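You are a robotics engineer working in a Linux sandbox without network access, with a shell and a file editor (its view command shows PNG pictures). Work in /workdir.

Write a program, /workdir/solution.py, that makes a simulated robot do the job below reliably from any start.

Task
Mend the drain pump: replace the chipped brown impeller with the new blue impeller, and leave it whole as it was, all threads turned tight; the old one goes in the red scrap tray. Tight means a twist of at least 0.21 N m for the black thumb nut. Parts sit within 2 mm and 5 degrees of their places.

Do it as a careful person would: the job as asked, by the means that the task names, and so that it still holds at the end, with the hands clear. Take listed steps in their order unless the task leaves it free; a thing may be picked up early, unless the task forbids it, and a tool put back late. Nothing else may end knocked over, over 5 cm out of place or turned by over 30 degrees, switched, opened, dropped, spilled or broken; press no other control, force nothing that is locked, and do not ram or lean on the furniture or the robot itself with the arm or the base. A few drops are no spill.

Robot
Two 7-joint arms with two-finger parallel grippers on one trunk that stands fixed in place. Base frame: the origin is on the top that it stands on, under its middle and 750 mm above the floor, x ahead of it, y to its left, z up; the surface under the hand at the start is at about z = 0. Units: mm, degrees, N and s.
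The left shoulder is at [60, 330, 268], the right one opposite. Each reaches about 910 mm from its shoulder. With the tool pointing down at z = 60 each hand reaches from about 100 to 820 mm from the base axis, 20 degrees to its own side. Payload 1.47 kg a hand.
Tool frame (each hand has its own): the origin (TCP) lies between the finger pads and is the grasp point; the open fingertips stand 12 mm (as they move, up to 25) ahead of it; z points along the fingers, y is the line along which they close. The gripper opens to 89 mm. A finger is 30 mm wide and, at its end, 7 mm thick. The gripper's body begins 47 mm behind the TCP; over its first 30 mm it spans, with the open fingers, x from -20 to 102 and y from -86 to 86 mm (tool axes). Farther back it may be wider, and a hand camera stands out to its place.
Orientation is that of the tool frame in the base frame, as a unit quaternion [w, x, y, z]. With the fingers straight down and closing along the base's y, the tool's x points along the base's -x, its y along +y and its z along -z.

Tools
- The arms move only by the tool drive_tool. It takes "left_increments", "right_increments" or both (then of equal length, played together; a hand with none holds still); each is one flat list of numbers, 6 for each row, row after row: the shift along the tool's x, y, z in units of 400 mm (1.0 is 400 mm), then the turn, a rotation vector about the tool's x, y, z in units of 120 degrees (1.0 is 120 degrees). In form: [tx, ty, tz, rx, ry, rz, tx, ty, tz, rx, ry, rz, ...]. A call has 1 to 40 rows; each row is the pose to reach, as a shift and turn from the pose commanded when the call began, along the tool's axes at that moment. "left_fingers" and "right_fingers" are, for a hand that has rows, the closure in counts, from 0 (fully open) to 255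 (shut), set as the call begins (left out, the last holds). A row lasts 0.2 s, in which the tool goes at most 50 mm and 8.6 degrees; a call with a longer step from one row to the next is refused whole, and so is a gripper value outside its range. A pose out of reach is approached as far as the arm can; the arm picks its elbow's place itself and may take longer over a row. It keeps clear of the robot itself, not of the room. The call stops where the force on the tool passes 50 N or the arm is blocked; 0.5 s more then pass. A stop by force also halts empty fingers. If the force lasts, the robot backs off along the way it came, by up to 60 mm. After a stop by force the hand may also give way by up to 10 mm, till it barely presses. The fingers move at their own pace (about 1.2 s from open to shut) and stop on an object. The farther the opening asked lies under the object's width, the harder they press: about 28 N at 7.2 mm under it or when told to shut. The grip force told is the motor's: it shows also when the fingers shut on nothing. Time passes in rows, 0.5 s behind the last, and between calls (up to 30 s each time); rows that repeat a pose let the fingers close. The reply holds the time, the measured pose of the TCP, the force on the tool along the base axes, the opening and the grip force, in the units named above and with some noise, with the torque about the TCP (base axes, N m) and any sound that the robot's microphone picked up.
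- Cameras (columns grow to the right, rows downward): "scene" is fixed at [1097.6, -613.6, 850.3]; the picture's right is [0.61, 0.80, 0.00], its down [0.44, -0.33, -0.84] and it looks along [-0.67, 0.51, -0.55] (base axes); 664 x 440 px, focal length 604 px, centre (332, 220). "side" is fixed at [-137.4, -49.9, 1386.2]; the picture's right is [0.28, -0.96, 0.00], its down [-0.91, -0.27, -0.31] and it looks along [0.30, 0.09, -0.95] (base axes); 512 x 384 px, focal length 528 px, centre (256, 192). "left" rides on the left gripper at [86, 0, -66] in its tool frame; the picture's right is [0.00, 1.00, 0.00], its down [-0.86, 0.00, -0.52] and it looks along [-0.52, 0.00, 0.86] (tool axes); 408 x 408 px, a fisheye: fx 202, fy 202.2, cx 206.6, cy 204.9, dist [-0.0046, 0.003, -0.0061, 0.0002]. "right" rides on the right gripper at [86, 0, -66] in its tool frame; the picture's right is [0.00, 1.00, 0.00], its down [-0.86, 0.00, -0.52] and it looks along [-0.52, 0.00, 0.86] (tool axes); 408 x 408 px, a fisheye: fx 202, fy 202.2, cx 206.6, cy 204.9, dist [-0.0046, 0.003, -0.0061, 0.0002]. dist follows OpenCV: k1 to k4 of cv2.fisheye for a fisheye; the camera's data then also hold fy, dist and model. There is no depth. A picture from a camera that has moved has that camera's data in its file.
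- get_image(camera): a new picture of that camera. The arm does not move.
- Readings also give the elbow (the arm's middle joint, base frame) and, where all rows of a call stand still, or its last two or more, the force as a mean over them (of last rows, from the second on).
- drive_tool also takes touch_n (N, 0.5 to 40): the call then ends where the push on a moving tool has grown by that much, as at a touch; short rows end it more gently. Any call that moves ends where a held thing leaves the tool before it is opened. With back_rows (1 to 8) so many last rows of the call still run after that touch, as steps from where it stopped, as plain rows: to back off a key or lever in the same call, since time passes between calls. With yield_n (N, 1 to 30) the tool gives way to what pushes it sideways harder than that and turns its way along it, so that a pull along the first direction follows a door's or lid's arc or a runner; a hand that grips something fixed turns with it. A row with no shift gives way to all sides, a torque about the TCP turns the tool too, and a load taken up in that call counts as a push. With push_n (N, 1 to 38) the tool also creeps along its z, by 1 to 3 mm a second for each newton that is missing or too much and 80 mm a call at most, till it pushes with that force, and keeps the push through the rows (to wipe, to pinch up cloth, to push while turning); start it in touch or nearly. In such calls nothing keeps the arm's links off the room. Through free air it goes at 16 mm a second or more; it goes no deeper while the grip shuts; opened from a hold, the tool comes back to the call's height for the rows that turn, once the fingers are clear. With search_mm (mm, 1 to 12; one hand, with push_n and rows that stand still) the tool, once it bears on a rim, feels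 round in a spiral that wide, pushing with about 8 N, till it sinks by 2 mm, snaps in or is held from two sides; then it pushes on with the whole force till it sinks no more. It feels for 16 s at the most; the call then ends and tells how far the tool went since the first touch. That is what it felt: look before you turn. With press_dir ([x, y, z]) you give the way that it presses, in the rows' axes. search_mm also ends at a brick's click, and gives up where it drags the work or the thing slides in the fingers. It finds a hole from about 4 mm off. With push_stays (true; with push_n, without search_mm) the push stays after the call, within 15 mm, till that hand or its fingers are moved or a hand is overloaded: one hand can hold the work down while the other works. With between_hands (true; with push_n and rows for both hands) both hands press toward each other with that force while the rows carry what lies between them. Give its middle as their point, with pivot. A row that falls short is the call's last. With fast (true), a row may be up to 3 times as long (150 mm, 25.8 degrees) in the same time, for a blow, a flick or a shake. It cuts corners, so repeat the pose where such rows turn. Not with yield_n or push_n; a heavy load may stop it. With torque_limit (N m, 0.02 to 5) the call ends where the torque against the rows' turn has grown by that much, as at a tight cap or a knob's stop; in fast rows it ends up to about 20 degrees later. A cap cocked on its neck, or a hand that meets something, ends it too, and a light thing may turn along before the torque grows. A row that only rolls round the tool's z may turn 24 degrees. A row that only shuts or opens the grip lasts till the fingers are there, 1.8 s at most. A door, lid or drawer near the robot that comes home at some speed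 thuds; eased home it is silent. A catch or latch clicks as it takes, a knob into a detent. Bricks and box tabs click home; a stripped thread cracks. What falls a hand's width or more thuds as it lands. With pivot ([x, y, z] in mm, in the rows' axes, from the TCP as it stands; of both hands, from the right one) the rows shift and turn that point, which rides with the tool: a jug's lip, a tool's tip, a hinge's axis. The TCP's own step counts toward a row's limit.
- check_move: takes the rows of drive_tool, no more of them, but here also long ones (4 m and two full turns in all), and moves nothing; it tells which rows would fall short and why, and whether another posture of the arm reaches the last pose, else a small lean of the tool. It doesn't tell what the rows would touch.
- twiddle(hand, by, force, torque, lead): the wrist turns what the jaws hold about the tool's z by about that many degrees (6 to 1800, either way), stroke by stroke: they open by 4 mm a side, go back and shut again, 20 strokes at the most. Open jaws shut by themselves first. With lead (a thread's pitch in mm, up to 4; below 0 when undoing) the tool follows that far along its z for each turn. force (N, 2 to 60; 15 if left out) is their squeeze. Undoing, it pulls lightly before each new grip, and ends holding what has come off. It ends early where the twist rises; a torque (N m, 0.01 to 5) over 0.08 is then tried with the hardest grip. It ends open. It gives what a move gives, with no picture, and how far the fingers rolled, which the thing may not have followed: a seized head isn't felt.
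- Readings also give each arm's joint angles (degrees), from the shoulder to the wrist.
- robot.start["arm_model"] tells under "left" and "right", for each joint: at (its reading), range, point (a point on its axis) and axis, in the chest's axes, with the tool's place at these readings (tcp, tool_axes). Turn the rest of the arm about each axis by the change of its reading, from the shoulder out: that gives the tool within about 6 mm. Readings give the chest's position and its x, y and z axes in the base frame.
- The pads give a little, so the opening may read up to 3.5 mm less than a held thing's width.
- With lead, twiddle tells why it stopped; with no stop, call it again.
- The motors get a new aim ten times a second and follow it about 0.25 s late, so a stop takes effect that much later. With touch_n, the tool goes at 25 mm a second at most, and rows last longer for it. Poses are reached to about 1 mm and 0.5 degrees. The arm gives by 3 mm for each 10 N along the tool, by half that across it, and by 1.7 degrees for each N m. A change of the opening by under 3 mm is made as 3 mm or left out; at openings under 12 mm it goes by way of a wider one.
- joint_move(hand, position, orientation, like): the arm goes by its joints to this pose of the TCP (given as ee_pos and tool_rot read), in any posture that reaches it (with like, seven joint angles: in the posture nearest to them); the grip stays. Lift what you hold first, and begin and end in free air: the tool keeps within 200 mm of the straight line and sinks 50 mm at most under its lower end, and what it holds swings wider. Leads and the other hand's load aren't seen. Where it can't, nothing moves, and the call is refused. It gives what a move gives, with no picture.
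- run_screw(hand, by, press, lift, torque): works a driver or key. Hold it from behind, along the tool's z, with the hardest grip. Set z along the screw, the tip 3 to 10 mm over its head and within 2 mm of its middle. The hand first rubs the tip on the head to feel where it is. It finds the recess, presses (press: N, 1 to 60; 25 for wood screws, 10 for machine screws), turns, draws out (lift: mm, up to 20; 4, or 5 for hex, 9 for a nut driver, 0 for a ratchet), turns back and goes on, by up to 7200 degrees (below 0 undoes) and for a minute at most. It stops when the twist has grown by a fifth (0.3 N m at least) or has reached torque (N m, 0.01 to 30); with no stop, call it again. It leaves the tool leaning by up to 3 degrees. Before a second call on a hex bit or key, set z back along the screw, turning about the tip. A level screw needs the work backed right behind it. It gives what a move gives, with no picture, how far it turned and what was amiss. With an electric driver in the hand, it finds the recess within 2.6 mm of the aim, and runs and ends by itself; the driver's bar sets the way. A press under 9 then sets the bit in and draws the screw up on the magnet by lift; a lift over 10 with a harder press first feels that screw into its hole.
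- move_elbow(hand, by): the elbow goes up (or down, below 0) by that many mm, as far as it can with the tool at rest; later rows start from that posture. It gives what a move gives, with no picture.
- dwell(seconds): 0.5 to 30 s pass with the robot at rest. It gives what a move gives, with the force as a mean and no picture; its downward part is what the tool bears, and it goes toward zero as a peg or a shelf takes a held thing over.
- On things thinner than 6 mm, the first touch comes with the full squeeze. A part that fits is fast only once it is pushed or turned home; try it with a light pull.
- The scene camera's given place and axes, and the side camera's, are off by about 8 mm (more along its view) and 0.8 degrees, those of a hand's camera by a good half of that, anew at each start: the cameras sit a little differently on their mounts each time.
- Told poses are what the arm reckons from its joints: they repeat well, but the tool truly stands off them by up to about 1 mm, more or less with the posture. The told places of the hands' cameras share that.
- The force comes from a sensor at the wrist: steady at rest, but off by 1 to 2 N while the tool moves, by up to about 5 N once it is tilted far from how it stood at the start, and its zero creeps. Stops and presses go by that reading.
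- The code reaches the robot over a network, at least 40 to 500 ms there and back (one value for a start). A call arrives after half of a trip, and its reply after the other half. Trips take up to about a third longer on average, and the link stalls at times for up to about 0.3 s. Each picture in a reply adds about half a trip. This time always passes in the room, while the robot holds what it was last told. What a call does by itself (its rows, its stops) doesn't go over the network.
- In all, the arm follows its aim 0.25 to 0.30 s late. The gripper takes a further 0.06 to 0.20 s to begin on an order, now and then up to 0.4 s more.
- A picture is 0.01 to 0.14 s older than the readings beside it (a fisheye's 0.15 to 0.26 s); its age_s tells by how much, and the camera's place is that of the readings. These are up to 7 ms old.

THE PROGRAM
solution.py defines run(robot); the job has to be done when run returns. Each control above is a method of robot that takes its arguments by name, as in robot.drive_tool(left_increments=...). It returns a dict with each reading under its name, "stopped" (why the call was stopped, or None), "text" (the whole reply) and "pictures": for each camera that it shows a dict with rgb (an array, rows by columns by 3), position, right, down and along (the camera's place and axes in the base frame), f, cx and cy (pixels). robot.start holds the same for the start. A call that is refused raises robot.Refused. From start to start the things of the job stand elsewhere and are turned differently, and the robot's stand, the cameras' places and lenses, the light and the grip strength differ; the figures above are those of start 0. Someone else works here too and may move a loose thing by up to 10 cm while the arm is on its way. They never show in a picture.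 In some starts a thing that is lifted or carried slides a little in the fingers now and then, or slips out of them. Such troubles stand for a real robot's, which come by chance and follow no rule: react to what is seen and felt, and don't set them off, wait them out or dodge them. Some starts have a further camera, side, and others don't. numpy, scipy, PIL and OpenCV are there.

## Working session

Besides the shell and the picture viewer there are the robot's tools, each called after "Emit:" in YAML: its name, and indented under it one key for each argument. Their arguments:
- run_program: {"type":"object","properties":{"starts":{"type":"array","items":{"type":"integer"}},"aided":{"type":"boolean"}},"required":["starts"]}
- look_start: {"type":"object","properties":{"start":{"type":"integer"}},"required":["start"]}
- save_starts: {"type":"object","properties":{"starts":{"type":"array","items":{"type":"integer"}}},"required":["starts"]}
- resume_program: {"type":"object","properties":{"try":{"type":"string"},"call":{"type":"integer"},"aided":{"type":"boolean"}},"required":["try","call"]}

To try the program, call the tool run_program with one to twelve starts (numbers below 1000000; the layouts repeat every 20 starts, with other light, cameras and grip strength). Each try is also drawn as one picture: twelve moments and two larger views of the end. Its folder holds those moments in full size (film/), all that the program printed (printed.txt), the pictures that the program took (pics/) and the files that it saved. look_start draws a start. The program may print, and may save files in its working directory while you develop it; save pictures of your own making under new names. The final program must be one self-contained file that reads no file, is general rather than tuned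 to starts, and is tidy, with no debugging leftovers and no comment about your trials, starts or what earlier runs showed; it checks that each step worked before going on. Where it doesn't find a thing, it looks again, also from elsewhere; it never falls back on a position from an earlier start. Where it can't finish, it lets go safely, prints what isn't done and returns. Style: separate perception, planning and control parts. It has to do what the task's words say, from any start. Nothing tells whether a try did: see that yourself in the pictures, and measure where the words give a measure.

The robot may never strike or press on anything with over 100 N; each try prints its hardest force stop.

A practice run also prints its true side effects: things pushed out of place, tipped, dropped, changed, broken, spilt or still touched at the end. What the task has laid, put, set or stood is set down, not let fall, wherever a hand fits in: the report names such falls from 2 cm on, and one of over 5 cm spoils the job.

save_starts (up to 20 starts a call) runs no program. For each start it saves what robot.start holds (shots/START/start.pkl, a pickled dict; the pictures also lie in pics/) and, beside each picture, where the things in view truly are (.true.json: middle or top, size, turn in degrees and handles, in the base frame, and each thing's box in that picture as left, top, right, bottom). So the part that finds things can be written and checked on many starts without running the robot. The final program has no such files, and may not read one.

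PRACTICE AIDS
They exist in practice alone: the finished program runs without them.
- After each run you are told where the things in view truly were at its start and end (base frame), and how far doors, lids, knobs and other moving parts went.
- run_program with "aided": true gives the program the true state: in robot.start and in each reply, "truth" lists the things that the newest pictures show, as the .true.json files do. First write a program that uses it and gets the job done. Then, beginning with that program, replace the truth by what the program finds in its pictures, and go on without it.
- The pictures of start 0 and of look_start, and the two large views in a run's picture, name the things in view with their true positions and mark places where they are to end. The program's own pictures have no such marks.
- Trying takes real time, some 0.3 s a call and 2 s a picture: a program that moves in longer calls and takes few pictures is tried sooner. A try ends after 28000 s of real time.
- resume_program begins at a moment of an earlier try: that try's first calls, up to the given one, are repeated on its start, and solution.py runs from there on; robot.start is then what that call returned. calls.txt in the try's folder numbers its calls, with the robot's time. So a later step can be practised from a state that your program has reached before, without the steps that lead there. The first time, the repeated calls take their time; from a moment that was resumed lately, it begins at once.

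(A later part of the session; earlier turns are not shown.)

```bash
cd /workdir; cat src/e_plan.py src/f_control.py
```

```text
# =============================================================================
# Planning: paths, viewpoints, grips and places
# =============================================================================

LEFT_SHOULDER, RIGHT_SHOULDER = np.array([60.0, 330.0]), np.array([60.0, -330.0])
CAMERA_IN_TOOL = np.array([86.0, 0.0, -66.0])
ROW_TURN = 8.3
ROLL_LIMIT, EASY_ROLL = 166.0, 70.0
TIGHT, ROOMY = 3.0, 12.0
SPARE_OPENING = 16.0
HOLDER_OPENING, HOLDER_BEARING = 13.0, -35.0
HOVER = 38.0
PITCHES, LEVEL_JAWS, LAST_FALL = range(-40, 70, 5), 0.35, 5.0
STANCES = [pointing_down(0, 0, 0, 0) @ turn(y=pitch) @ turn(x=bank)
           for pitch in PITCHES for bank in (0, -10, 10, -20, 20)]
UPS = np.array([stance[2, :3] for stance in STANCES])


def bearing(point):
    return azimuth(point[:2] - LEFT_SHOULDER)


def wrist_roll(tool):
    """About where the left arm's last joint stands at a tool pose."""
    return wrap(yaw_of(tool) - bearing(tool[:3, 3]) - 180)


def yaw_for(roll, point):
    return roll + bearing(point) + 180


def between(start, goal, count, spin=0.0):
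    """Poses from start to goal: `spin` about the vertical, the rest of the turn the short way."""
    rest = rotation_vector(inverse(turn(z=spin) @ start) @ goal)
    poses = []
    for share in np.linspace(0, 1, count + 1):
        poses.append(turn(z=share * spin) @ start @ turn(*share * rest))
        poses[-1][:3, 3] = start[:3, 3] + share * (goal[:3, 3] - start[:3, 3])
    return poses


def rows_needed(start, goal, step):
    distance, angle = difference(start, goal)
    return max(distance / step, angle / ROW_TURN, 0.01)


def straight(start, goal, step):
    """Rows along the straight way, at most a step apart."""
    return between(start, goal, int(np.ceil(rows_needed(start, goal, step))))[1:]


class Terrain:
    """Heights to keep above, spread sideways by a tight and by a roomy margin."""

    def __init__(self, heights):
        self.spread = {}
        for margin in (TIGHT, ROOMY):
            reach = round(margin / CELL)
            disc = np.hypot(*np.mgrid[-reach:reach + 1, -reach:reach + 1]) <= reach + 0.3
            self.spread[margin] = cv2.dilate(heights, disc.astype(np.uint8))

    def gap(self, tool, skin, margin=ROOMY):
        points = apply(tool, skin)
        return (points[:, 2] - self.spread[margin][cells(points)]).min()

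    def above(self, tool, skin, gap):
        return shift(z=max(0, gap - self.gap(tool, skin))) @ tool

    def cost(self, tool, opening):
        """How awkward a pose is for the left hand; infinite if it can't be taken."""
        skin, roll = hand_skin(round(opening)), wrist_roll(tool)
        if abs(roll) > ROLL_LIMIT or tilt_of(tool) < 110 or self.gap(tool, skin, TIGHT) < 0.5:
            return np.inf
        return abs(roll - EASY_ROLL) + 10 * np.clip(-self.gap(tool, skin), 0, 15)


def cheapest(options):
    """Of pairs of a cost and an option, the possible options in order of their cost."""
    return [option for cost, option in sorted(options, key=lambda pair: pair[0]) if cost < np.inf]


def route(start, roll, goal, terrain, skin, step, floor):
    """Rows that go straight up, over the terrain and above a floor, then straight down.

    `roll` is where the last joint stands at the start.
    """
    roll += wrap(wrist_roll(start) - roll)
    spin = wrist_roll(goal) - roll + wrap(bearing(goal[:3, 3]) - bearing(start[:3, 3]))
    angle = abs(spin) + difference(turn(z=spin) @ start, goal)[1]
    count = 1 + int(max(apart(start, goal) / 5, angle / 2.6))
    poses = between(start, goal, count, spin)
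    lowest = np.array([max(floor, pose[2, 3] - terrain.gap(pose, skin)) for pose in poses])
    lowest[[0, -1]] = np.maximum(lowest[[0, -1]], (start[2, 3], goal[2, 3]))
    index = np.arange(count + 1)
    heights = (lowest - 0.45 * step * np.abs(index[:, None] - index)).max(axis=1)
    poses = [shift(z=height - pose[2, 3]) @ pose for pose, height in zip(poses, heights)]
    rows = straight(start, poses[0], step) + [poses[0]]
    for pose, following in zip(poses, poses[1:]):
        if rows_needed(rows[-1], following, step) > 1:
            rows.append(pose)
    return rows + [poses[-1]] + straight(poses[-1], goal, step)


def viewpoints(scene, part, spot, height, skin):
    """Pairs of tool poses from which the camera sees a spot well, best first."""
    terrain = Terrain(scene.heights())
    backs = CAMERA_IN_TOOL[0] - (height - CAMERA_IN_TOOL[2]) * np.tan(np.radians([7, 29]))
    options = []
    for yaw in range(0, 360, 30):
        cost, tools = 0, []
        for back in backs:
            aim = pointing_down(*(spot + height * Z), yaw) @ shift(x=-back)
            tools.append(terrain.above(aim, skin, 15))
            eye = apply(tools[-1], CAMERA_IN_TOOL)
            hidden = any(shape.hides(apply(inverse(pose), eye), apply(inverse(pose), [spot]), 20)[0]
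                         for shape, pose in scene.things(without=part))
            cost += terrain.cost(tools[-1], 0) + 3 * (tools[-1] - aim)[2, 3] + 300 * hidden
        options.append((cost, tools))
    return cheapest(options)


def calibration_poses(scene, skin):
    """Tool poses that show the pump from several sides and in several parts of the picture."""
    terrain, centre = Terrain(scene.heights()), scene.pump[:3, 3]
    return [terrain.above(pointing_down(*(centre + 168 * Z), yaw_for(roll, centre)) @ shift(-x, -y),
                          skin, 15)
            for roll, x, y in ((-20, 20, 45), (45, 95, -45), (100, 0, 55), (145, 50, -50),
                               (70, 60, 0), (20, 10, -55), (120, 90, 40))]


def grip_of(kind, spin, shallower=0.0):
    """A part's pose in the frame of a tool that takes it along its axis."""
    return inverse(pointing_down(0, 0, kind.grip_z + kind.grip_depth + shallower, spin))


def usual_grips(kind):
    return [grip_of(kind, spin) for spin in np.arange(0, 360, kind.grip_step)]


def alike_grips(kind, grip):
    """The same hold on a part, told for each of the turns that make no difference to it."""
    return [grip @ turn(z=spin) for spin in np.arange(0, 360, kind.period or 15)]


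def seat_costs(scene, terrain, part, grips):
    opening = part.kind.width + SPARE_OPENING
    return [(terrain.cost(scene.pump @ part.seat @ inverse(grip), opening), grip) for grip in grips]


def grips_on_pump(scene, part, grips):
    """Those grips with which the hand fits in at a part's seat, easiest first."""
    return cheapest(seat_costs(scene, Terrain(scene.heights(without=part)), part, grips))


def grips_on_table(scene, part):
    """Grips on a loose part that also serve to put it on the pump, easiest first."""
    kind, terrain = part.kind, Terrain(scene.heights(without=part))
    options = []
    for grip in usual_grips(kind):
        later = min(cost for cost, _ in seat_costs(scene, terrain, part, alike_grips(kind, grip)))
        for shallower in (0, 3, 6):
            way = shift(z=shallower) @ grip
            now = pick_cost(terrain, part, part.pose @ inverse(way), kind.width)
            options.append((now + later + 30 * shallower, way))
    return cheapest(options)


def pick_cost(terrain, part, tool, width):
    """How awkward it is to reach in along the fingers, shut them and draw a loose part out."""
    cost = terrain.cost(tool, width + SPARE_OPENING)
    if cost == np.inf or terrain.gap(tool, hand_skin(round(width)), TIGHT) < 0.5:
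        return np.inf
    drawn_out = shift(*-HOVER * tool[:3, 2]) @ part.pose
    gaps = [terrain.gap(tool @ shift(z=-back), hand_skin(round(width + SPARE_OPENING)), TIGHT)
            for back in (HOVER / 2, HOVER)]
    return cost if min(*gaps, 6 + terrain.gap(drawn_out, part.kind.shape.skin(6), TIGHT)) > 0 else np.inf


def pads_meet(points, width):
    """Whether both pads close on a part, given by points in the tool frame, and nothing else does."""
    across, ahead = np.abs(points[:, 0]), points[:, 2] - fingertip_reach(width)
    swept = points[(across < 17) & (ahead < 1.5), 1]
    padded = points[(across < 14) & (ahead < -2) & (ahead > -35), 1]
    return (points[:, 2].min() > -42 and len(padded) > 0 and np.abs(swept).max() < width / 2 + 1
            and min(padded.max(), -padded.min()) > width / 2 - 0.5)


def pinches(part):
    """Ways to pinch a loose part with about level jaws: how unsure each is, its grip, its width."""
    kind = part.kind
    for (knob, width), swing in product(kind.knobs, range(0, 360, 10)):
        jaws = knob @ turn(z=swing)
        x_up, y_up, z_up = (part.pose @ jaws)[2, :3]
        if abs(y_up) > LEVEL_JAWS:
            continue
        down = np.degrees(np.arctan2(-x_up, -z_up))
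        lever = np.linalg.norm(knob[:3, 3] - kind.middle * Z)
        for pitch, x, depth in product(PITCHES[::2], (0, -10, 10), (16, 9, 4)):
            grip = inverse(jaws @ turn(y=down + pitch) @ shift(x, 0, depth - fingertip_reach(width)))
            if pads_meet(apply(grip, kind.shape.skin()), width):
                yield abs(x) + 2 * (16 - depth) + 0.3 * abs(pitch) + 60 * abs(y_up) + lever / 2, grip, width


def any_grips(scene, part, righting):
    """Grips and their widths for a part that lies anyhow, best first.

    With `righting` those come first in which it can be set down the most upright.
    """
    terrain, options, offered = Terrain(scene.heights(without=part)), [], []
    for unsureness, grip, width in pinches(part):
        cost = unsureness + 0.2 * pick_cost(terrain, part, part.pose @ inverse(grip), width)
        if righting and cost < np.inf:
            cost += 2 * max(10, tilt_of(best_stance(part.kind, grip, width) @ grip))
        options.append((cost, (grip, width)))
    for grip, width in cheapest(options):
        if all(difference(grip, other)[1] > 18 for other in offered):
            offered.append(grip)
            yield grip, width


@cache
def hand_bottoms(opening):
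    return (hand_skin(opening) @ UPS.T).min(axis=0)


def best_stance(kind, grip, width):
    """The attitude of the tool that sets a held part down the most upright."""
    falls = (apply(grip, kind.shape.skin(6)) @ UPS.T).min(axis=0) - hand_bottoms(round(width))
    tilts = np.degrees(np.arccos(np.clip(UPS @ grip[:3, 2], -1, 1)))
    return STANCES[np.argmin(tilts + 2 * np.maximum(falls + 2, 0) + 180 * (falls > LAST_FALL))]


def resting(kind, grip, width, stance, yaw):
    """The tool pose at which a held part lies on level ground at the origin, or just over it."""
    tool = turn(z=yaw) @ stance
    x, y, _ = apply(tool @ grip, kind.middle * Z)
    bottom = min(apply(tool @ grip, kind.shape.skin())[:, 2].min(),
                 apply(tool, hand_skin(round(width)))[:, 2].min() - 1)
    return shift(-x, -y, -bottom) @ tool


def parking_places(scene, kind, grip, width):
    """Tool poses that put a held part on clear, level ground near the pump, best first."""
    heights, ground = scene.heights(), scene.ground(GRID).reshape(GRID_SHAPE)
    taken = (heights > ground + 1) | (POST_DISTANCE < 130) | scene.no_parking
    near = within(scene.pump, 100, 75, GRID) | within(scene.tray, 65, 55, GRID)
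    for part in scene.parts:
        if part.pose is not None:
            near |= np.linalg.norm((GRID - scene.middle_of(part))[:, :2], axis=1) < 45
    taken |= near.reshape(GRID_SHAPE)
    holder = apply(holds(scene)[0][0], hand_skin(HOLDER_OPENING))
    taken[cells(holder[holder[:, 2] < 100])] = True
    room = CELL * ndimage.distance_transform_edt(~taken)

    centre, terrain, stance = scene.pump[:3, 3], Terrain(heights), best_stance(kind, grip, width)
    wanted = 28 if tilt_of(stance @ grip) < 20 else 60
    spots = centre + disc_lattice(330, 15)
    spots[:, 2] = scene.ground(spots)
    distances = sum(share * np.linalg.norm(spots - pose[:3, 3], axis=1)
                    for share, pose in ((1, scene.pump), (0.5, scene.board)))
    easy_roll = EASY_ROLL if tilt_of(stance) > 150 else 0
    options = []
    for roll in range(-80, 150, 30):
        tool = resting(kind, grip, width, stance, yaw_for(roll, centre))
        under = spots[:, None] + apply(tool @ grip, kind.shape.skin(12))
        least = room[cells(under)].min(axis=1)
        fits = (least > 8) & (np.ptp(ground[cells(under)], axis=1) == 0)
        costs = distances + 8 * np.maximum(wanted - least, 0) + 0.3 * abs(roll - easy_roll)
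        options += [(cost, shift(*spot) @ tool) for cost, spot in zip(costs[fits], spots[fits])]
    offered, opening = [], round(width + SPARE_OPENING)
    for tool in cheapest(options):
        if (all(max(difference(tool, other)) > 40 for other in offered)
                and terrain.cost(tool, opening) < np.inf and terrain.gap(tool, hand_skin(opening)) > 0
                and terrain.gap(tool @ shift(z=-HOVER), hand_skin(opening)) > 0):
            offered.append(tool)
            yield tool


def tray_places(scene, kind, grip, width):
    """Tool poses that put a held part in the middle of the tray, best first."""
    terrain, floor = Terrain(scene.heights()), shift(*apply(scene.tray, TRAY_FLOOR_Z * Z))
    tools = [floor @ resting(kind, grip, width, pointing_down(0, 0, 0, 0), yaw)
             for yaw in range(0, 360, 15)]
    return cheapest((terrain.cost(tool, width + SPARE_OPENING), tool) for tool in tools)


def holds(scene):
    """Ways to hold the pump down, best first.

    Each is the right tool's pose, leaning in from outside with a corner of each
    fingertip on the deck astride a stud, and the grip on the impeller that keeps
    the left hand's bulk on the far side.
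    """
    terrain, options = Terrain(scene.heights()), []
    body = hand_skin(HOLDER_OPENING)[hand_skin(HOLDER_OPENING)[:, 2] < -47]
    for x, side in zip(STUD_XS, (0, 180)):
        stud = scene.pump @ standing(x, 0, DECK_Z, side)
        grips = [grip_of(OLD_IMPELLER, side + spin) for spin in (0, -5, 5, -10, 10, -15, 15)]
        grip = next((grip for grip in grips
                     if abs(wrist_roll(scene.pump @ inverse(grip))) <= ROLL_LIMIT), grips[0])
        for swing in span(-48, 48, 12):
            tool = stud @ turn(z=swing) @ turn(y=45) @ pointing_down(0, 0, 0, 180) @ shift(-15, 0, -25)
            cost = abs(wrap(yaw_of(stud) + swing - HOLDER_BEARING)) + 0.3 * abs(swing)
            options.append((cost + np.clip(10 - terrain.gap(tool, body), 0, 25), (tool, grip)))
    return cheapest(options)


# =============================================================================
# Control: the hands
# =============================================================================

FINGER_OPENINGS = (0, 7.9, 18.8, 30, 36.8, 54, 72, 88.8)
FINGER_COUNTS = (255, 230, 200, 170, 150, 100, 50, 0)
TOUCH_FORCE = 3.5
HOLD_FORCE = 32.0
HOLDER_ASIDE = np.array([330.0, -660.0, 420.0])
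HOLDER_REST = pointing_down(326, -755, 347, 122.5) @ turn(y=-15)
HOLDER_REST_JOINTS = [115, -20, -172, 70, 0, 105, 0]
HOLDER_WORK_JOINTS = ([80, -45, -70, 130, 0, 92, 62], [-85, 45, 108, 130, 0, 92, 62])


class Setback(Exception):
    """A step didn't work; it may be tried again."""


class Hand:
    """One arm and its gripper. `aim` follows the pose that the robot was last told."""

    def __init__(self, robot, readings, side):
        self.robot, self.readings, self.side = robot, readings, side
        self.aim = self.pose

    @property
    def pose(self):
        pose = shift(*self.readings[f"{self.side}_ee_pos"])
        quaternion = np.roll(self.readings[f"{self.side}_tool_rot"], -1)
        pose[:3, :3] = Rotation.from_quat(quaternion).as_matrix()
        return pose

    @property
    def opening(self):
        return max(0.0, self.readings[f"{self.side}_opening"])

    @property
    def force(self):
        return np.array(self.readings[f"{self.side}_contact_force"])

    def call(self, control, **arguments):
        try:
            reply = getattr(self.robot, control)(**arguments)
        except self.robot.Refused as refusal:
            raise Setback(f"{control} was refused: {refusal}") from refusal
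        self.readings.update(reply)
        return reply

    def increments(self, poses):
        steps = [inverse(self.aim) @ pose for pose in poses]
        rows = [np.r_[step[:3, 3] / 400, rotation_vector(step) / 120] for step in steps]
        return {f"{self.side}_increments": np.ravel(rows).tolist()}

    def can_follow(self, poses):
        return "every row is in reach" in self.call("check_move", **self.increments(poses))["text"]

    def drive(self, poses, opening=None, **options):
        """Go through poses, one to a row. Gives why the robot stopped early, if it did."""
        size = 40 if options else 20
        if opening is not None:
            counts = np.interp(opening, FINGER_OPENINGS, FINGER_COUNTS)
            options[f"{self.side}_fingers"] = round(counts)
        for first in range(0, len(poses), size):
            rows = poses[first:first + size]
            stopped = self.call("drive_tool", **self.increments(rows), **options)["stopped"]
            if stopped and "left the tool" in stopped:
                stopped = self.carry_on(rows, options)
            if stopped or difference(rows[-1], self.pose)[0] > 20:
                self.aim = self.pose
                return stopped or "it fell short"
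            self.aim = rows[-1]
        return None

    def carry_on(self, rows, options):
        """Something seemed to leave a hand. Let the fingers show whether a part is lost, then go on."""
        self.aim = self.pose
        self.call("dwell", seconds=1.5)
        nearest = np.argmin([sum(difference(row, self.aim)) for row in rows])
        return self.call("drive_tool", **self.increments(rows[nearest:]), **options)["stopped"]

    def move(self, poses, opening=None):
        """Go through free air, come to rest and make sure of having arrived."""
        goal = poses[-1]
        stopped = self.drive(poses + [goal] * 2, opening)
        if not stopped and max(difference(self.pose, goal)) > 2.5:
            self.aim = self.pose
            stopped = self.drive(straight(self.aim, goal, 15) + [goal] * 2)
        if stopped or max(difference(self.pose, goal)) > 3:
            self.aim = self.pose
            raise Setback(f"the {self.side} hand didn't get where it should ({stopped})")
        self.aim = between(self.aim, self.pose, 3)[1]

    def settle(self, goal):
        """Go the last short way to a pose, as exactly as the arm can."""
        for _ in range(3):
            self.drive(straight(self.aim, goal, 10) + [goal])
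            if max(difference(self.pose, goal)) < 0.7:
                break
            self.aim = between(self.aim, self.pose, 2)[1]

    def feel(self, goal, force, step=2.0):
        """Go straight toward a pose till the hand meets a force; tells whether it did."""
        rows = [self.aim] + straight(self.aim, goal, max(step, difference(self.aim, goal)[0] / 39))
        if self.drive(rows[1:], touch_n=force) is None:
            return False
        way = between(rows[0], goal, 400)
        self.aim = min(way, key=lambda pose: np.linalg.norm(pose[:3, 3] - self.pose[:3, 3]))
        return True

    def push(self, force, **options):
        self.drive([self.aim] * 10, push_n=force, **options)
        self.aim = self.pose

    def set_fingers(self, opening):
        self.drive([self.aim], opening)

    def back_off(self, distance, direction=Z):
        self.drive(straight(self.aim, shift(*distance * direction) @ self.aim, 12))
        if max(difference(self.aim, self.pose)) > 1.5:
            self.aim = self.pose


class Worker(Hand):
    """The left hand, which looks about, and takes and carries the parts."""

    def __init__(self, robot, readings, scene, holder):
        super().__init__(robot, readings, "left")
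        self.scene, self.holder = scene, holder
        self.mount = np.zeros(6)
        self.part = self.grip = self.width = None

    def call(self, control, **arguments):
        """With every reply, make sure that a carried part is still there."""
        reply = super().call(control, **arguments)
        if self.part and self.opening < 0.4 * self.width:
            part, self.part, self.aim = self.part, None, self.pose
            part.trace = self.held_pose[:3, 3]
            raise Setback(f"the {part.kind.name} slipped out of the fingers")
        return reply

    @property
    def held_pose(self):
        return self.pose @ self.grip

    def skin(self, opening=None):
        """Points all over the hand and what it holds, in the tool frame."""
        skins = [hand_skin(round(width)) for width in (self.opening, opening) if width is not None]
        if self.part:
            skins.append(apply(self.grip, self.part.kind.shape.skin(6)))
        return np.concatenate(skins)

    def way_to(self, goal, opening=None):
        """An empty hand keeps high; a part is carried slowly and just clear of things."""
        heights = self.scene.heights()
        if not self.holder.at_rest:
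            points = apply(self.holder.pose, hand_skin(HOLDER_OPENING))
            np.maximum.at(heights, cells(points), points[:, 2])
        if self.part:
            heights, step, floor = np.maximum(heights + 10, 33), 18, 0
        else:
            heights, step, floor = heights + 18, 42, min(self.aim[2, 3], goal[2, 3])
        roll = self.readings["left_joint angles"][6]
        return route(self.aim, roll, goal, Terrain(heights), self.skin(opening), step, floor)

    def travel(self, goal, opening=None):
        """Go to a pose; while the other hand is at the pump, feel the last way down."""
        rows = self.way_to(goal, opening)
        if self.holder.at_pump:
            self.move(rows[:1 + np.argmax([apart(row, goal) < 0.01 for row in rows])], opening)
            if self.feel(goal, 6, step=5):
                raise Setback("the hands are in each other's way")
        else:
            self.move(rows, opening)

    def can_reach(self, first, *others):
        rows = self.way_to(first)
        return self.can_follow(rows[::1 + len(rows) // 30] + [first, *others])

    def choose(self, options, poses_of, what):
        """The first of some options whose poses the arm can reach."""
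        for option in islice(options, 30):
            if self.can_reach(*poses_of(option)):
                return option
        raise Setback(f"the hand can't get at {what}")

    def view(self):
        picture = self.call("get_image", camera="left")["pictures"]["left"]
        view = View(picture, self.pose, self.opening, self.mount)
        return view.behind(fingers_shape(HOLDER_OPENING), self.holder.pose)

    def look(self):
        view = self.view()
        return view.behind(self.part.kind.shape, self.held_pose) if self.part else view

    def look_from(self, tool):
        self.travel(tool)
        return self.look()

    def reach_down(self, tool):
        """Bring the open fingers round a part, along their length."""
        above = tool @ shift(z=apply(inverse(tool), self.pose[:3, 3])[2])
        if max(difference(self.aim, above)) > 2:
            self.settle(above)
        if self.feel(tool, 6, step=5):
            raise Setback("the fingers met something on their way down")

    def grasp(self, part, width):
        pose = self.scene.pose_of(part)
        self.set_fingers(0)
        if abs(self.opening - width) > 5:
            self.set_fingers(width + SPARE_OPENING)
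            raise Setback(f"the fingers didn't close on the {part.kind.name} as they should")
        self.note_hold(part, inverse(self.pose) @ pose)

    def note_hold(self, part, grip):
        self.part, self.grip, self.width = part, grip, self.opening
        part.mounted, part.pose = False, None

    def measure_grip(self, may_have_slid):
        """See how the part sits in the fingers; gives the view."""
        view, kind = self.view(), self.part.kind
        grip = find_in_hand(view, kind, self.grip, may_have_slid)
        if grip is not None:
            self.grip = grip
        return view.behind(kind.shape, self.held_pose)

    def let_go(self):
        """Open the fingers and draw them back; gives the pose in which the part was left."""
        pose, self.part = self.held_pose, None
        self.set_fingers(self.width + SPARE_OPENING)
        self.back_off(HOVER, -self.aim[:3, 2])
        return pose

    def twiddle(self, **arguments):
        stopped = self.call("twiddle", hand="left", **arguments)["stopped"]
        self.aim = self.pose
        return stopped or ""


class Holder(Hand):
    """The right hand, which keeps out of the way except to hold the pump down."""

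    def __init__(self, robot, readings):
        super().__init__(robot, readings, "right")
        self.at_rest = self.at_pump = False

    def swing_to(self, pose, joints):
        orientation = np.roll(Rotation.from_matrix(pose[:3, :3]).as_quat(), 1)
        self.call("joint_move", hand="right", position=pose[:3, 3].tolist(),
                  orientation=orientation.tolist(), like=joints)
        self.aim = self.pose

    def make_room(self):
        """Go up and out to the right, unwinding the wrist on the way."""
        self.move(straight(self.aim, shift(z=HOLDER_ASIDE[2] - self.aim[2, 3]) @ self.aim, 42))
        sweep = azimuth(HOLDER_ASIDE[:2] - RIGHT_SHOULDER) - azimuth(self.aim[:2, 3] - RIGHT_SHOULDER)
        spin = self.readings["right_joint angles"][6] + sweep
        goal = pointing_down(*HOLDER_ASIDE, yaw_of(self.aim) + spin)
        count = 1 + int(max(apart(self.aim, goal) / 42, abs(spin) / ROW_TURN))
        self.move(between(self.aim, goal, count, spin)[1:], HOLDER_OPENING)

    def rest(self):
        if not self.at_rest:
            self.swing_to(HOLDER_REST, HOLDER_REST_JOINTS)
            self.at_rest = True

    def get_ready(self, tool):
        """Swing to a pose high over the one that holds; tells whether that can be reached."""
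        high = shift(z=140) @ tool @ shift(z=-70)
        self.at_rest = False
        for joints in HOLDER_WORK_JOINTS:
            try:
                self.swing_to(high, joints)
            except Setback:
                continue
            if self.can_follow([shift(z=60) @ tool, shift(z=-10) @ tool]):
                return True
        return False

    def bear_down(self, tool):
        self.at_pump = True
        self.move(straight(self.aim, shift(z=60) @ tool, 30))
        if not self.feel(shift(z=-10) @ tool, TOUCH_FORCE, step=3) or abs(
                self.pose[2, 3] - tool[2, 3]) > 6:
            raise Setback("the right hand didn't meet the pump's deck")
        unloaded = self.force[2]
        self.push(HOLD_FORCE, press_dir=(-Z @ self.aim[:3, :3]).tolist(), push_stays=True)
        if self.force[2] - unloaded < 0.5 * HOLD_FORCE:
            raise Setback("the right hand doesn't bear on the pump")

    def draw_back(self):
        if self.at_pump:
            self.back_off(15)
            self.back_off(200, -self.aim[:3, 2])
            self.at_pump = False

    def stow(self):
        if not self.at_rest:
            self.draw_back()
            self.back_off(max(0, 290 - self.aim[2, 3]))
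            self.rest()
```

```bash
cd /workdir; cat src/g_job.py
```

```text
# =============================================================================
# Control: looking for things
# =============================================================================

SURVEY_SPOTS = ((300, -110), (300, 130), (250, -200), (260, 210), (380, 0))
SURVEY_Z, WIDE_HEIGHT, PUMP_HOVER_Z = 310.0, 210.0, 152.0


class Lookout:
    """Moves the camera about and keeps the scene up to date."""

    def __init__(self, hand, scene):
        self.hand, self.scene = hand, scene
        self.has_bearings = False

    def survey(self):
        """Find the pump, the board and the tray from above; gives the views."""
        scene, views = self.scene, []
        for x, y in SURVEY_SPOTS:
            views.append(self.hand.look_from(pointing_down(x, y, SURVEY_Z, 0)))
            if len(views) > 1 and self.map_table(views, find_pump(views, scene.pump_shape())):
                break
        if scene.pump is None or scene.board is None or scene.tray is None:
            raise Setback("the pump, the board or the tray is not to be seen")
        return views

    def map_table(self, views, pump):
        """Note what the views show; tells whether they show all."""
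        found = {"pump": pump,
                 "board": find_rectangle(views, BOARD, "wood", SURE_MATCH),
                 "tray": find_rectangle(views, TRAY, "red", GOOD_MATCH)}
        for name, pose in found.items():
            if pose is not None:
                setattr(self.scene, name, pose)
        self.scene.note_open_table(views)
        return all(pose is not None for pose in found.values())

    def get_bearings(self):
        """Survey the table, then find on the pump how the camera sits on the hand."""
        hand, scene, shape = self.hand, self.scene, self.scene.pump_shape()
        hand.mount[:] = 0
        wide = self.survey()
        reachable = (tool for tool in calibration_poses(scene, hand.skin()) if hand.can_reach(tool))
        close = [hand.look_from(tool) for tool in islice(reachable, 4)]
        usable = [view for view in wide if follow_pump(view, shape, scene.pump) is not None]
        if len(close) < 3:
            raise Setback("the hand can't look at the pump from enough sides")
        pump = calibrate(usable + close, shape, scene.pump)
        if min(agreement([view], shape, pump) for view in close) < GOOD_MATCH:
            raise Setback("the views of the pump don't agree")
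        scene.open_table[:] = False
        self.map_table(wide + close, pump)
        self.has_bearings = True

    def look_at(self, spot, height, part=None):
        options = viewpoints(self.scene, part, spot, height, self.hand.skin())
        tools = self.hand.choose(options, list, "a place to look from")
        return [self.hand.look_from(tool) for tool in tools]

    def update_pump(self, view, without):
        pose = follow_pump(view, self.scene.pump_shape(without), self.scene.pump)
        if pose is None:
            raise Setback("the pump didn't show where it stood")
        self.scene.pump = pose

    def update_tray(self):
        for height in (90, WIDE_HEIGHT):
            views = self.look_at(apply(self.scene.tray, 15 * Z), height)
            pose = find_rectangle(views, TRAY, "red", GOOD_MATCH)
            if pose is not None:
                self.scene.tray = pose
                return
        raise Setback("the tray didn't show where it stood")

    def likely_spots(self, part):
        """Where to look for a loose part: where it was, then wherever its colour shows."""
        scene, kind = self.scene, part.kind
        if part.pose is not None:
            part.trace = scene.middle_of(part)
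            yield part.trace
        seat = (scene.pump @ part.seat)[:3, 3]
        trace = scene.board[:3, 3] if part.trace is None else part.trace
        if np.linalg.norm(trace[:2] - seat[:2]) < 30:
            yield np.r_[seat[:2], kind.peg_z + kind.middle]
        for centre in spread([trace, *(pose[:3, 3] for pose in (scene.pump, scene.board, scene.tray))],
                             120, 4):
            views = self.look_at(np.r_[centre[:2], 20], WIDE_HEIGHT, part)
            views = [scene.around(view, part) for view in views]
            yield from sight_part(views, scene, part, centre, 280)[:3]

    def locate(self, part):
        """Find a loose part, which may have fallen onto its pegs; gives the close views."""
        scene = self.scene
        for spot in self.likely_spots(part):
            views = self.look_at(spot, 57 + part.kind.bulk, part)
            part.pose = None
            if np.linalg.norm(spot[:2] - (scene.pump @ part.seat)[:2, 3]) < 20:
                lifts = [find_on_pegs(view, scene, part) for view in views]
                if None not in lifts and np.ptp(lifts) < 2 and max(lifts) < part.kind.on_z - part.seat[2, 3]:
                    part.mounted, part.lift = True, np.mean(lifts)
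                    return views
            views = [scene.around(view, part) for view in views]
            part.pose = find_part(views, scene, part, spot, 50)
            if part.pose is not None:
                return views
        raise Setback(f"the {part.kind.name} is not to be seen")

    def inspect(self, part, grips=None):
        """From above a mounted part, see the pump and how high the part sits on it.

        Gives the tool pose that takes the part.
        """
        hand, scene, kind = self.hand, self.scene, part.kind

        def poses_of(grip):
            tool = scene.pose_of(part) @ inverse(grip)
            return shift(z=max(HOVER, PUMP_HOVER_Z - tool[2, 3])) @ tool, tool

        grips = grips or grips_on_pump(scene, part, usual_grips(kind))
        for first in range(0, len(grips), max(1, len(grips) // 3)):
            grip = hand.choose(grips[first:], poses_of, f"the {kind.name}")
            hand.travel(poses_of(grip)[0], kind.width + SPARE_OPENING)
            view = hand.look()
            self.update_pump(view.behind(kind.shape, scene.pose_of(part)), without=part)
            lift = find_on_pegs(view, scene, part)
            if lift is not None:
                part.lift = lift
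                return poses_of(grip)[1]
        part.trace, part.mounted = scene.middle_of(part), False
        raise Setback(f"the {kind.name} is not on its place")


# =============================================================================
# Control: the job
# =============================================================================

ATTEMPTS = 8
SEATED = 1.3
THREAD_PITCH, TIGHTENING_TORQUE = 1.0, 0.32


class Job:
    def __init__(self, robot):
        readings = dict(robot.start)
        self.scene = Scene()
        self.holder = Holder(robot, readings)
        self.hand = Worker(robot, readings, self.scene, self.holder)
        self.lookout = Lookout(self.hand, self.scene)
        self.failed_picks, self.holds_tried = [], 0

    def steps(self):
        scene = self.scene
        first, second = scene.nuts
        return [("make room for the left arm", self.make_room),
                ("find the pump, the board and the tray", self.lookout.get_bearings),
                ("find the blue impeller", self.lookout.locate, scene.new),
                ("take off the first thumb nut", self.set_aside, first),
                ("take off the second thumb nut", self.set_aside, second),
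                ("take off the cover", self.set_aside, scene.cover),
                ("put the brown impeller in the scrap tray", self.scrap, scene.old),
                ("fit the blue impeller", self.install, scene.new),
                ("put the cover back", self.install, scene.cover),
                ("screw on the first thumb nut", self.install, first),
                ("screw on the second thumb nut", self.install, second),
                ("check that the first thumb nut is still tight", self.install, first)]

    def run(self):
        steps = self.steps()
        while steps and self.persevere(*steps[0]):
            steps.pop(0)
        self.persevere("take the hands clear", self.withdraw)
        print("Not done: " + "; ".join(step[0] for step in steps) if steps else "The pump is mended.")

    def persevere(self, name, action, *arguments):
        for attempt in range(ATTEMPTS):
            try:
                if attempt:
                    self.recover()
                action(*arguments)
                return True
            except Setback as setback:
                print(f"Trying to {name}: {setback}.")
        return False

    def recover(self):
        """After a setback: get the hands empty and clear of the work, and look round anew."""
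        hand = self.hand
        hand.feel(hand.aim @ shift(z=-50), 12, step=5)
        self.holder.draw_back()
        if hand.part:
            self.park()
        if self.lookout.has_bearings:
            self.stow_holder()
            self.lookout.survey()

    def stand_by(self, roll=EASY_ROLL):
        point = np.array([330, 140, 340])
        self.hand.travel(pointing_down(*point, yaw_for(roll, point)))

    def make_room(self):
        self.holder.make_room()
        self.hand.travel(pointing_down(330, 140, 340, 0))
        self.holder.rest()

    def stow_holder(self):
        if not self.holder.at_rest:
            self.stand_by()
            self.holder.stow()

    def withdraw(self):
        if self.hand.part:
            self.recover()
        self.stand_by()
        self.holder.stow()

    # Taking parts off, up and aside

    def set_aside(self, part):
        if not part.mounted:
            self.lookout.locate(part)
        if part.mounted or within(self.scene.pump, 95, 70, self.scene.middle_of(part)):
            self.take(part)
            self.park()
            self.lookout.locate(part)

    def scrap(self, part):
        if not part.mounted:
            self.lookout.locate(part)
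        if not self.lies_in_tray(part):
            self.take(part)
            self.lookout.update_tray()
            self.set_down(tray_places(self.scene, part.kind, self.hand.grip, self.hand.width))
            self.lookout.locate(part)
        if not self.lies_in_tray(part):
            raise Setback(f"the {part.kind.name} doesn't lie in the tray")
        self.stow_holder()

    def lies_in_tray(self, part):
        middle = self.scene.middle_of(part)
        return within(self.scene.tray, 52, 42, middle) and middle[2] < 30

    def take(self, part):
        if not part.mounted:
            self.pick_up(part)
        elif part.kind is THUMB_NUT:
            self.unscrew(part)
        elif part.kind is PUMP_COVER:
            self.lift_off(part)
        else:
            self.pull_off(part)

    def unscrew(self, nut):
        hand = self.hand
        for _ in range(10):
            hand.reach_down(self.lookout.inspect(nut))
            hand.twiddle(by=-1800, force=30, lead=-THREAD_PITCH, torque=0.8)
            if abs(hand.opening - nut.kind.width) < 4:
                hand.note_hold(nut, grip_of(nut.kind, 0))
                self.draw_off(20, 8)
                return
            hand.back_off(25)
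        raise Setback("the thumb nut doesn't come off")

    def lift_off(self, part):
        self.hand.reach_down(self.lookout.inspect(part))
        self.hand.grasp(part, part.kind.width)
        self.draw_off(part.kind.peg_z + 8 - self.hand.held_pose[2, 3], 10)

    def pull_off(self, impeller):
        hand, holder, scene = self.hand, self.holder, self.scene
        self.lookout.inspect(impeller)
        self.stand_by()
        options = holds(scene)[self.holds_tried % 5:][:5]
        self.holds_tried += 2
        tool, grip = next((hold for hold in options if holder.get_ready(hold[0])), (None, None))
        if tool is None:
            raise Setback("the right hand can't get at the pump")
        self.stand_by(wrist_roll(scene.pump @ inverse(grip)))
        holder.bear_down(tool)
        hand.reach_down(self.lookout.inspect(impeller, [grip]))
        hand.grasp(impeller, impeller.kind.width)
        gripped, unloaded = hand.aim, hand.force[2]
        if hand.drive(straight(gripped, shift(z=36) @ gripped, 1.5)) or unloaded - hand.force[2] > 6:
            hand.feel(gripped, 40)
            hand.let_go()
            impeller.mounted = True
            raise Setback("the impeller doesn't come off its shaft")
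        self.draw_off(20, 8)
        holder.draw_back()

    def draw_off(self, distance, force, direction=Z):
        """Draw the held part straight out, making sure that it comes freely."""
        if self.hand.feel(shift(*distance * direction) @ self.hand.aim, force, step=4):
            raise Setback(f"the {self.hand.part.kind.name} doesn't come away freely")

    def pick_up(self, part, views=()):
        """Take a loose part. Tells whether it is then held fit to go on the pump."""
        hand, scene, kind = self.hand, self.scene, part.kind

        def poses_of(option):
            tool = part.pose @ inverse(option[0])
            return tool @ shift(z=-HOVER), tool

        def untried(option):
            return all(max(difference(poses_of(option)[1], tool)) > 15 for tool in self.failed_picks)

        fit_grips = [(grip, kind.width) for grip in grips_on_table(scene, part)[:12]]
        options = chain(fit_grips, any_grips(scene, part, righting=part is not scene.old))
        option = hand.choose(filter(untried, options), poses_of, f"the {kind.name}")
        hand.travel(poses_of(option)[0], option[1] + SPARE_OPENING)
        pose = follow_part([*views, scene.around(hand.look(), part)], scene, part)
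        self.failed_picks.append(poses_of(option)[1])
        if pose is None:
            raise Setback(f"the {kind.name} no longer lies where it was seen")
        part.pose = pose
        hand.reach_down(poses_of(option)[1])
        hand.grasp(part, option[1])
        self.failed_picks.pop()
        hand.measure_grip(may_have_slid=False)
        self.draw_off(15 if tilt_of(hand.aim) > 165 else HOVER, 8, -hand.aim[:3, 2])
        return any(option is fit for fit in fit_grips)

    def park(self):
        hand = self.hand
        self.set_down(parking_places(self.scene, hand.part.kind, hand.grip, hand.width))

    def set_down(self, places):
        hand, part = self.hand, self.hand.part
        tool = hand.choose(places, lambda tool: (shift(z=20) @ tool, tool), "a place to put it down")
        hand.travel(shift(z=20) @ tool)
        if not hand.feel(shift(z=-12) @ tool, TOUCH_FORCE) or hand.pose[2, 3] - tool[2, 3] > 10:
            self.scene.no_parking[cells(apply(tool, hand.skin()[hand.skin()[:, 2] > 0]))] = True
            raise Setback(f"the {part.kind.name} didn't come to rest at the height of the ground")
        hand.let_go()
        part.pose = tool @ hand.grip

    # Putting parts on

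    def fetch(self, part):
        """Get a loose part into the hand, first setting it upright and clear if need be."""
        for _ in range(5):
            views = self.lookout.locate(part)
            if part.mounted or self.pick_up(part, views):
                return
            self.park()
        raise Setback(f"the {part.kind.name} won't be set upright")

    def install(self, part):
        if not part.mounted:
            self.fetch(part)
        if not part.mounted:
            self.offer(part)
        if part.kind is THUMB_NUT:
            self.screw_down(part)
        elif part.kind is NEW_IMPELLER:
            self.press_home(part)
        self.lookout.inspect(part)
        if part.lift > SEATED:
            self.take(part)
            raise Setback(f"the {part.kind.name} stood {part.lift:.1f} mm above its seat")

    def offer(self, part):
        """Bring the held part over its pegs, put it onto them and let go."""
        hand, scene, kind = self.hand, self.scene, part.kind

        def tool_at(z, grip):
            return scene.pump @ shift(z=z - part.seat[2, 3]) @ part.seat @ inverse(grip)

        hand.grip = hand.choose(grips_on_pump(scene, part, alike_grips(kind, hand.grip)),
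                                lambda grip: (tool_at(STUD_Z + 12, grip), tool_at(kind.on_z, grip)),
                                f"the place of the {kind.name}")
        hand.travel(tool_at(STUD_Z + 12, hand.grip))
        self.lookout.update_pump(hand.measure_grip(may_have_slid=True), without=part)
        if hand.feel(tool_at(kind.peg_z + 6, hand.grip), TOUCH_FORCE, step=5):
            raise Setback(f"the {kind.name} met something above its place")
        self.lookout.update_pump(hand.measure_grip(may_have_slid=True), without=part)
        hand.settle(tool_at(kind.peg_z + 4, hand.grip))

        hand.feel(shift(z=part.seat[2, 3] - 4 - hand.held_pose[2, 3]) @ hand.aim, kind.push, step=1)
        if hand.held_pose[2, 3] > kind.on_z:
            hand.push(kind.push + 2, search_mm=3)
        if hand.held_pose[2, 3] > kind.on_z:
            raise Setback(f"the {kind.name} didn't go onto its place")
        part.lift = max(0, hand.let_go()[2, 3] - part.seat[2, 3])
        part.mounted = True

    def press_home(self, impeller):
        """Press the impeller down on its shaft with the shut fingertips."""
        hand = self.hand
        tool = self.lookout.inspect(impeller)
        hand.set_fingers(0)
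        tool = shift(z=DECK_Z + IMPELLER_HEIGHT + fingertip_reach(0) - tool[2, 3]) @ tool
        hand.settle(shift(z=impeller.lift + 8) @ tool)
        if not hand.feel(shift(z=-8) @ tool, TOUCH_FORCE):
            raise Setback("the fingertips didn't meet the impeller")
        hand.push(38)
        hand.back_off(30)

    def screw_down(self, nut):
        for _ in range(10):
            self.hand.reach_down(self.lookout.inspect(nut))
            stopped = self.hand.twiddle(by=1800, force=20, lead=THREAD_PITCH, torque=TIGHTENING_TORQUE)
            self.hand.back_off(25)
            if "torque asked for" in stopped:
                return
        self.take(nut)
        raise Setback("the thumb nut doesn't come tight")


def run(robot):
    Job(robot).run()
```

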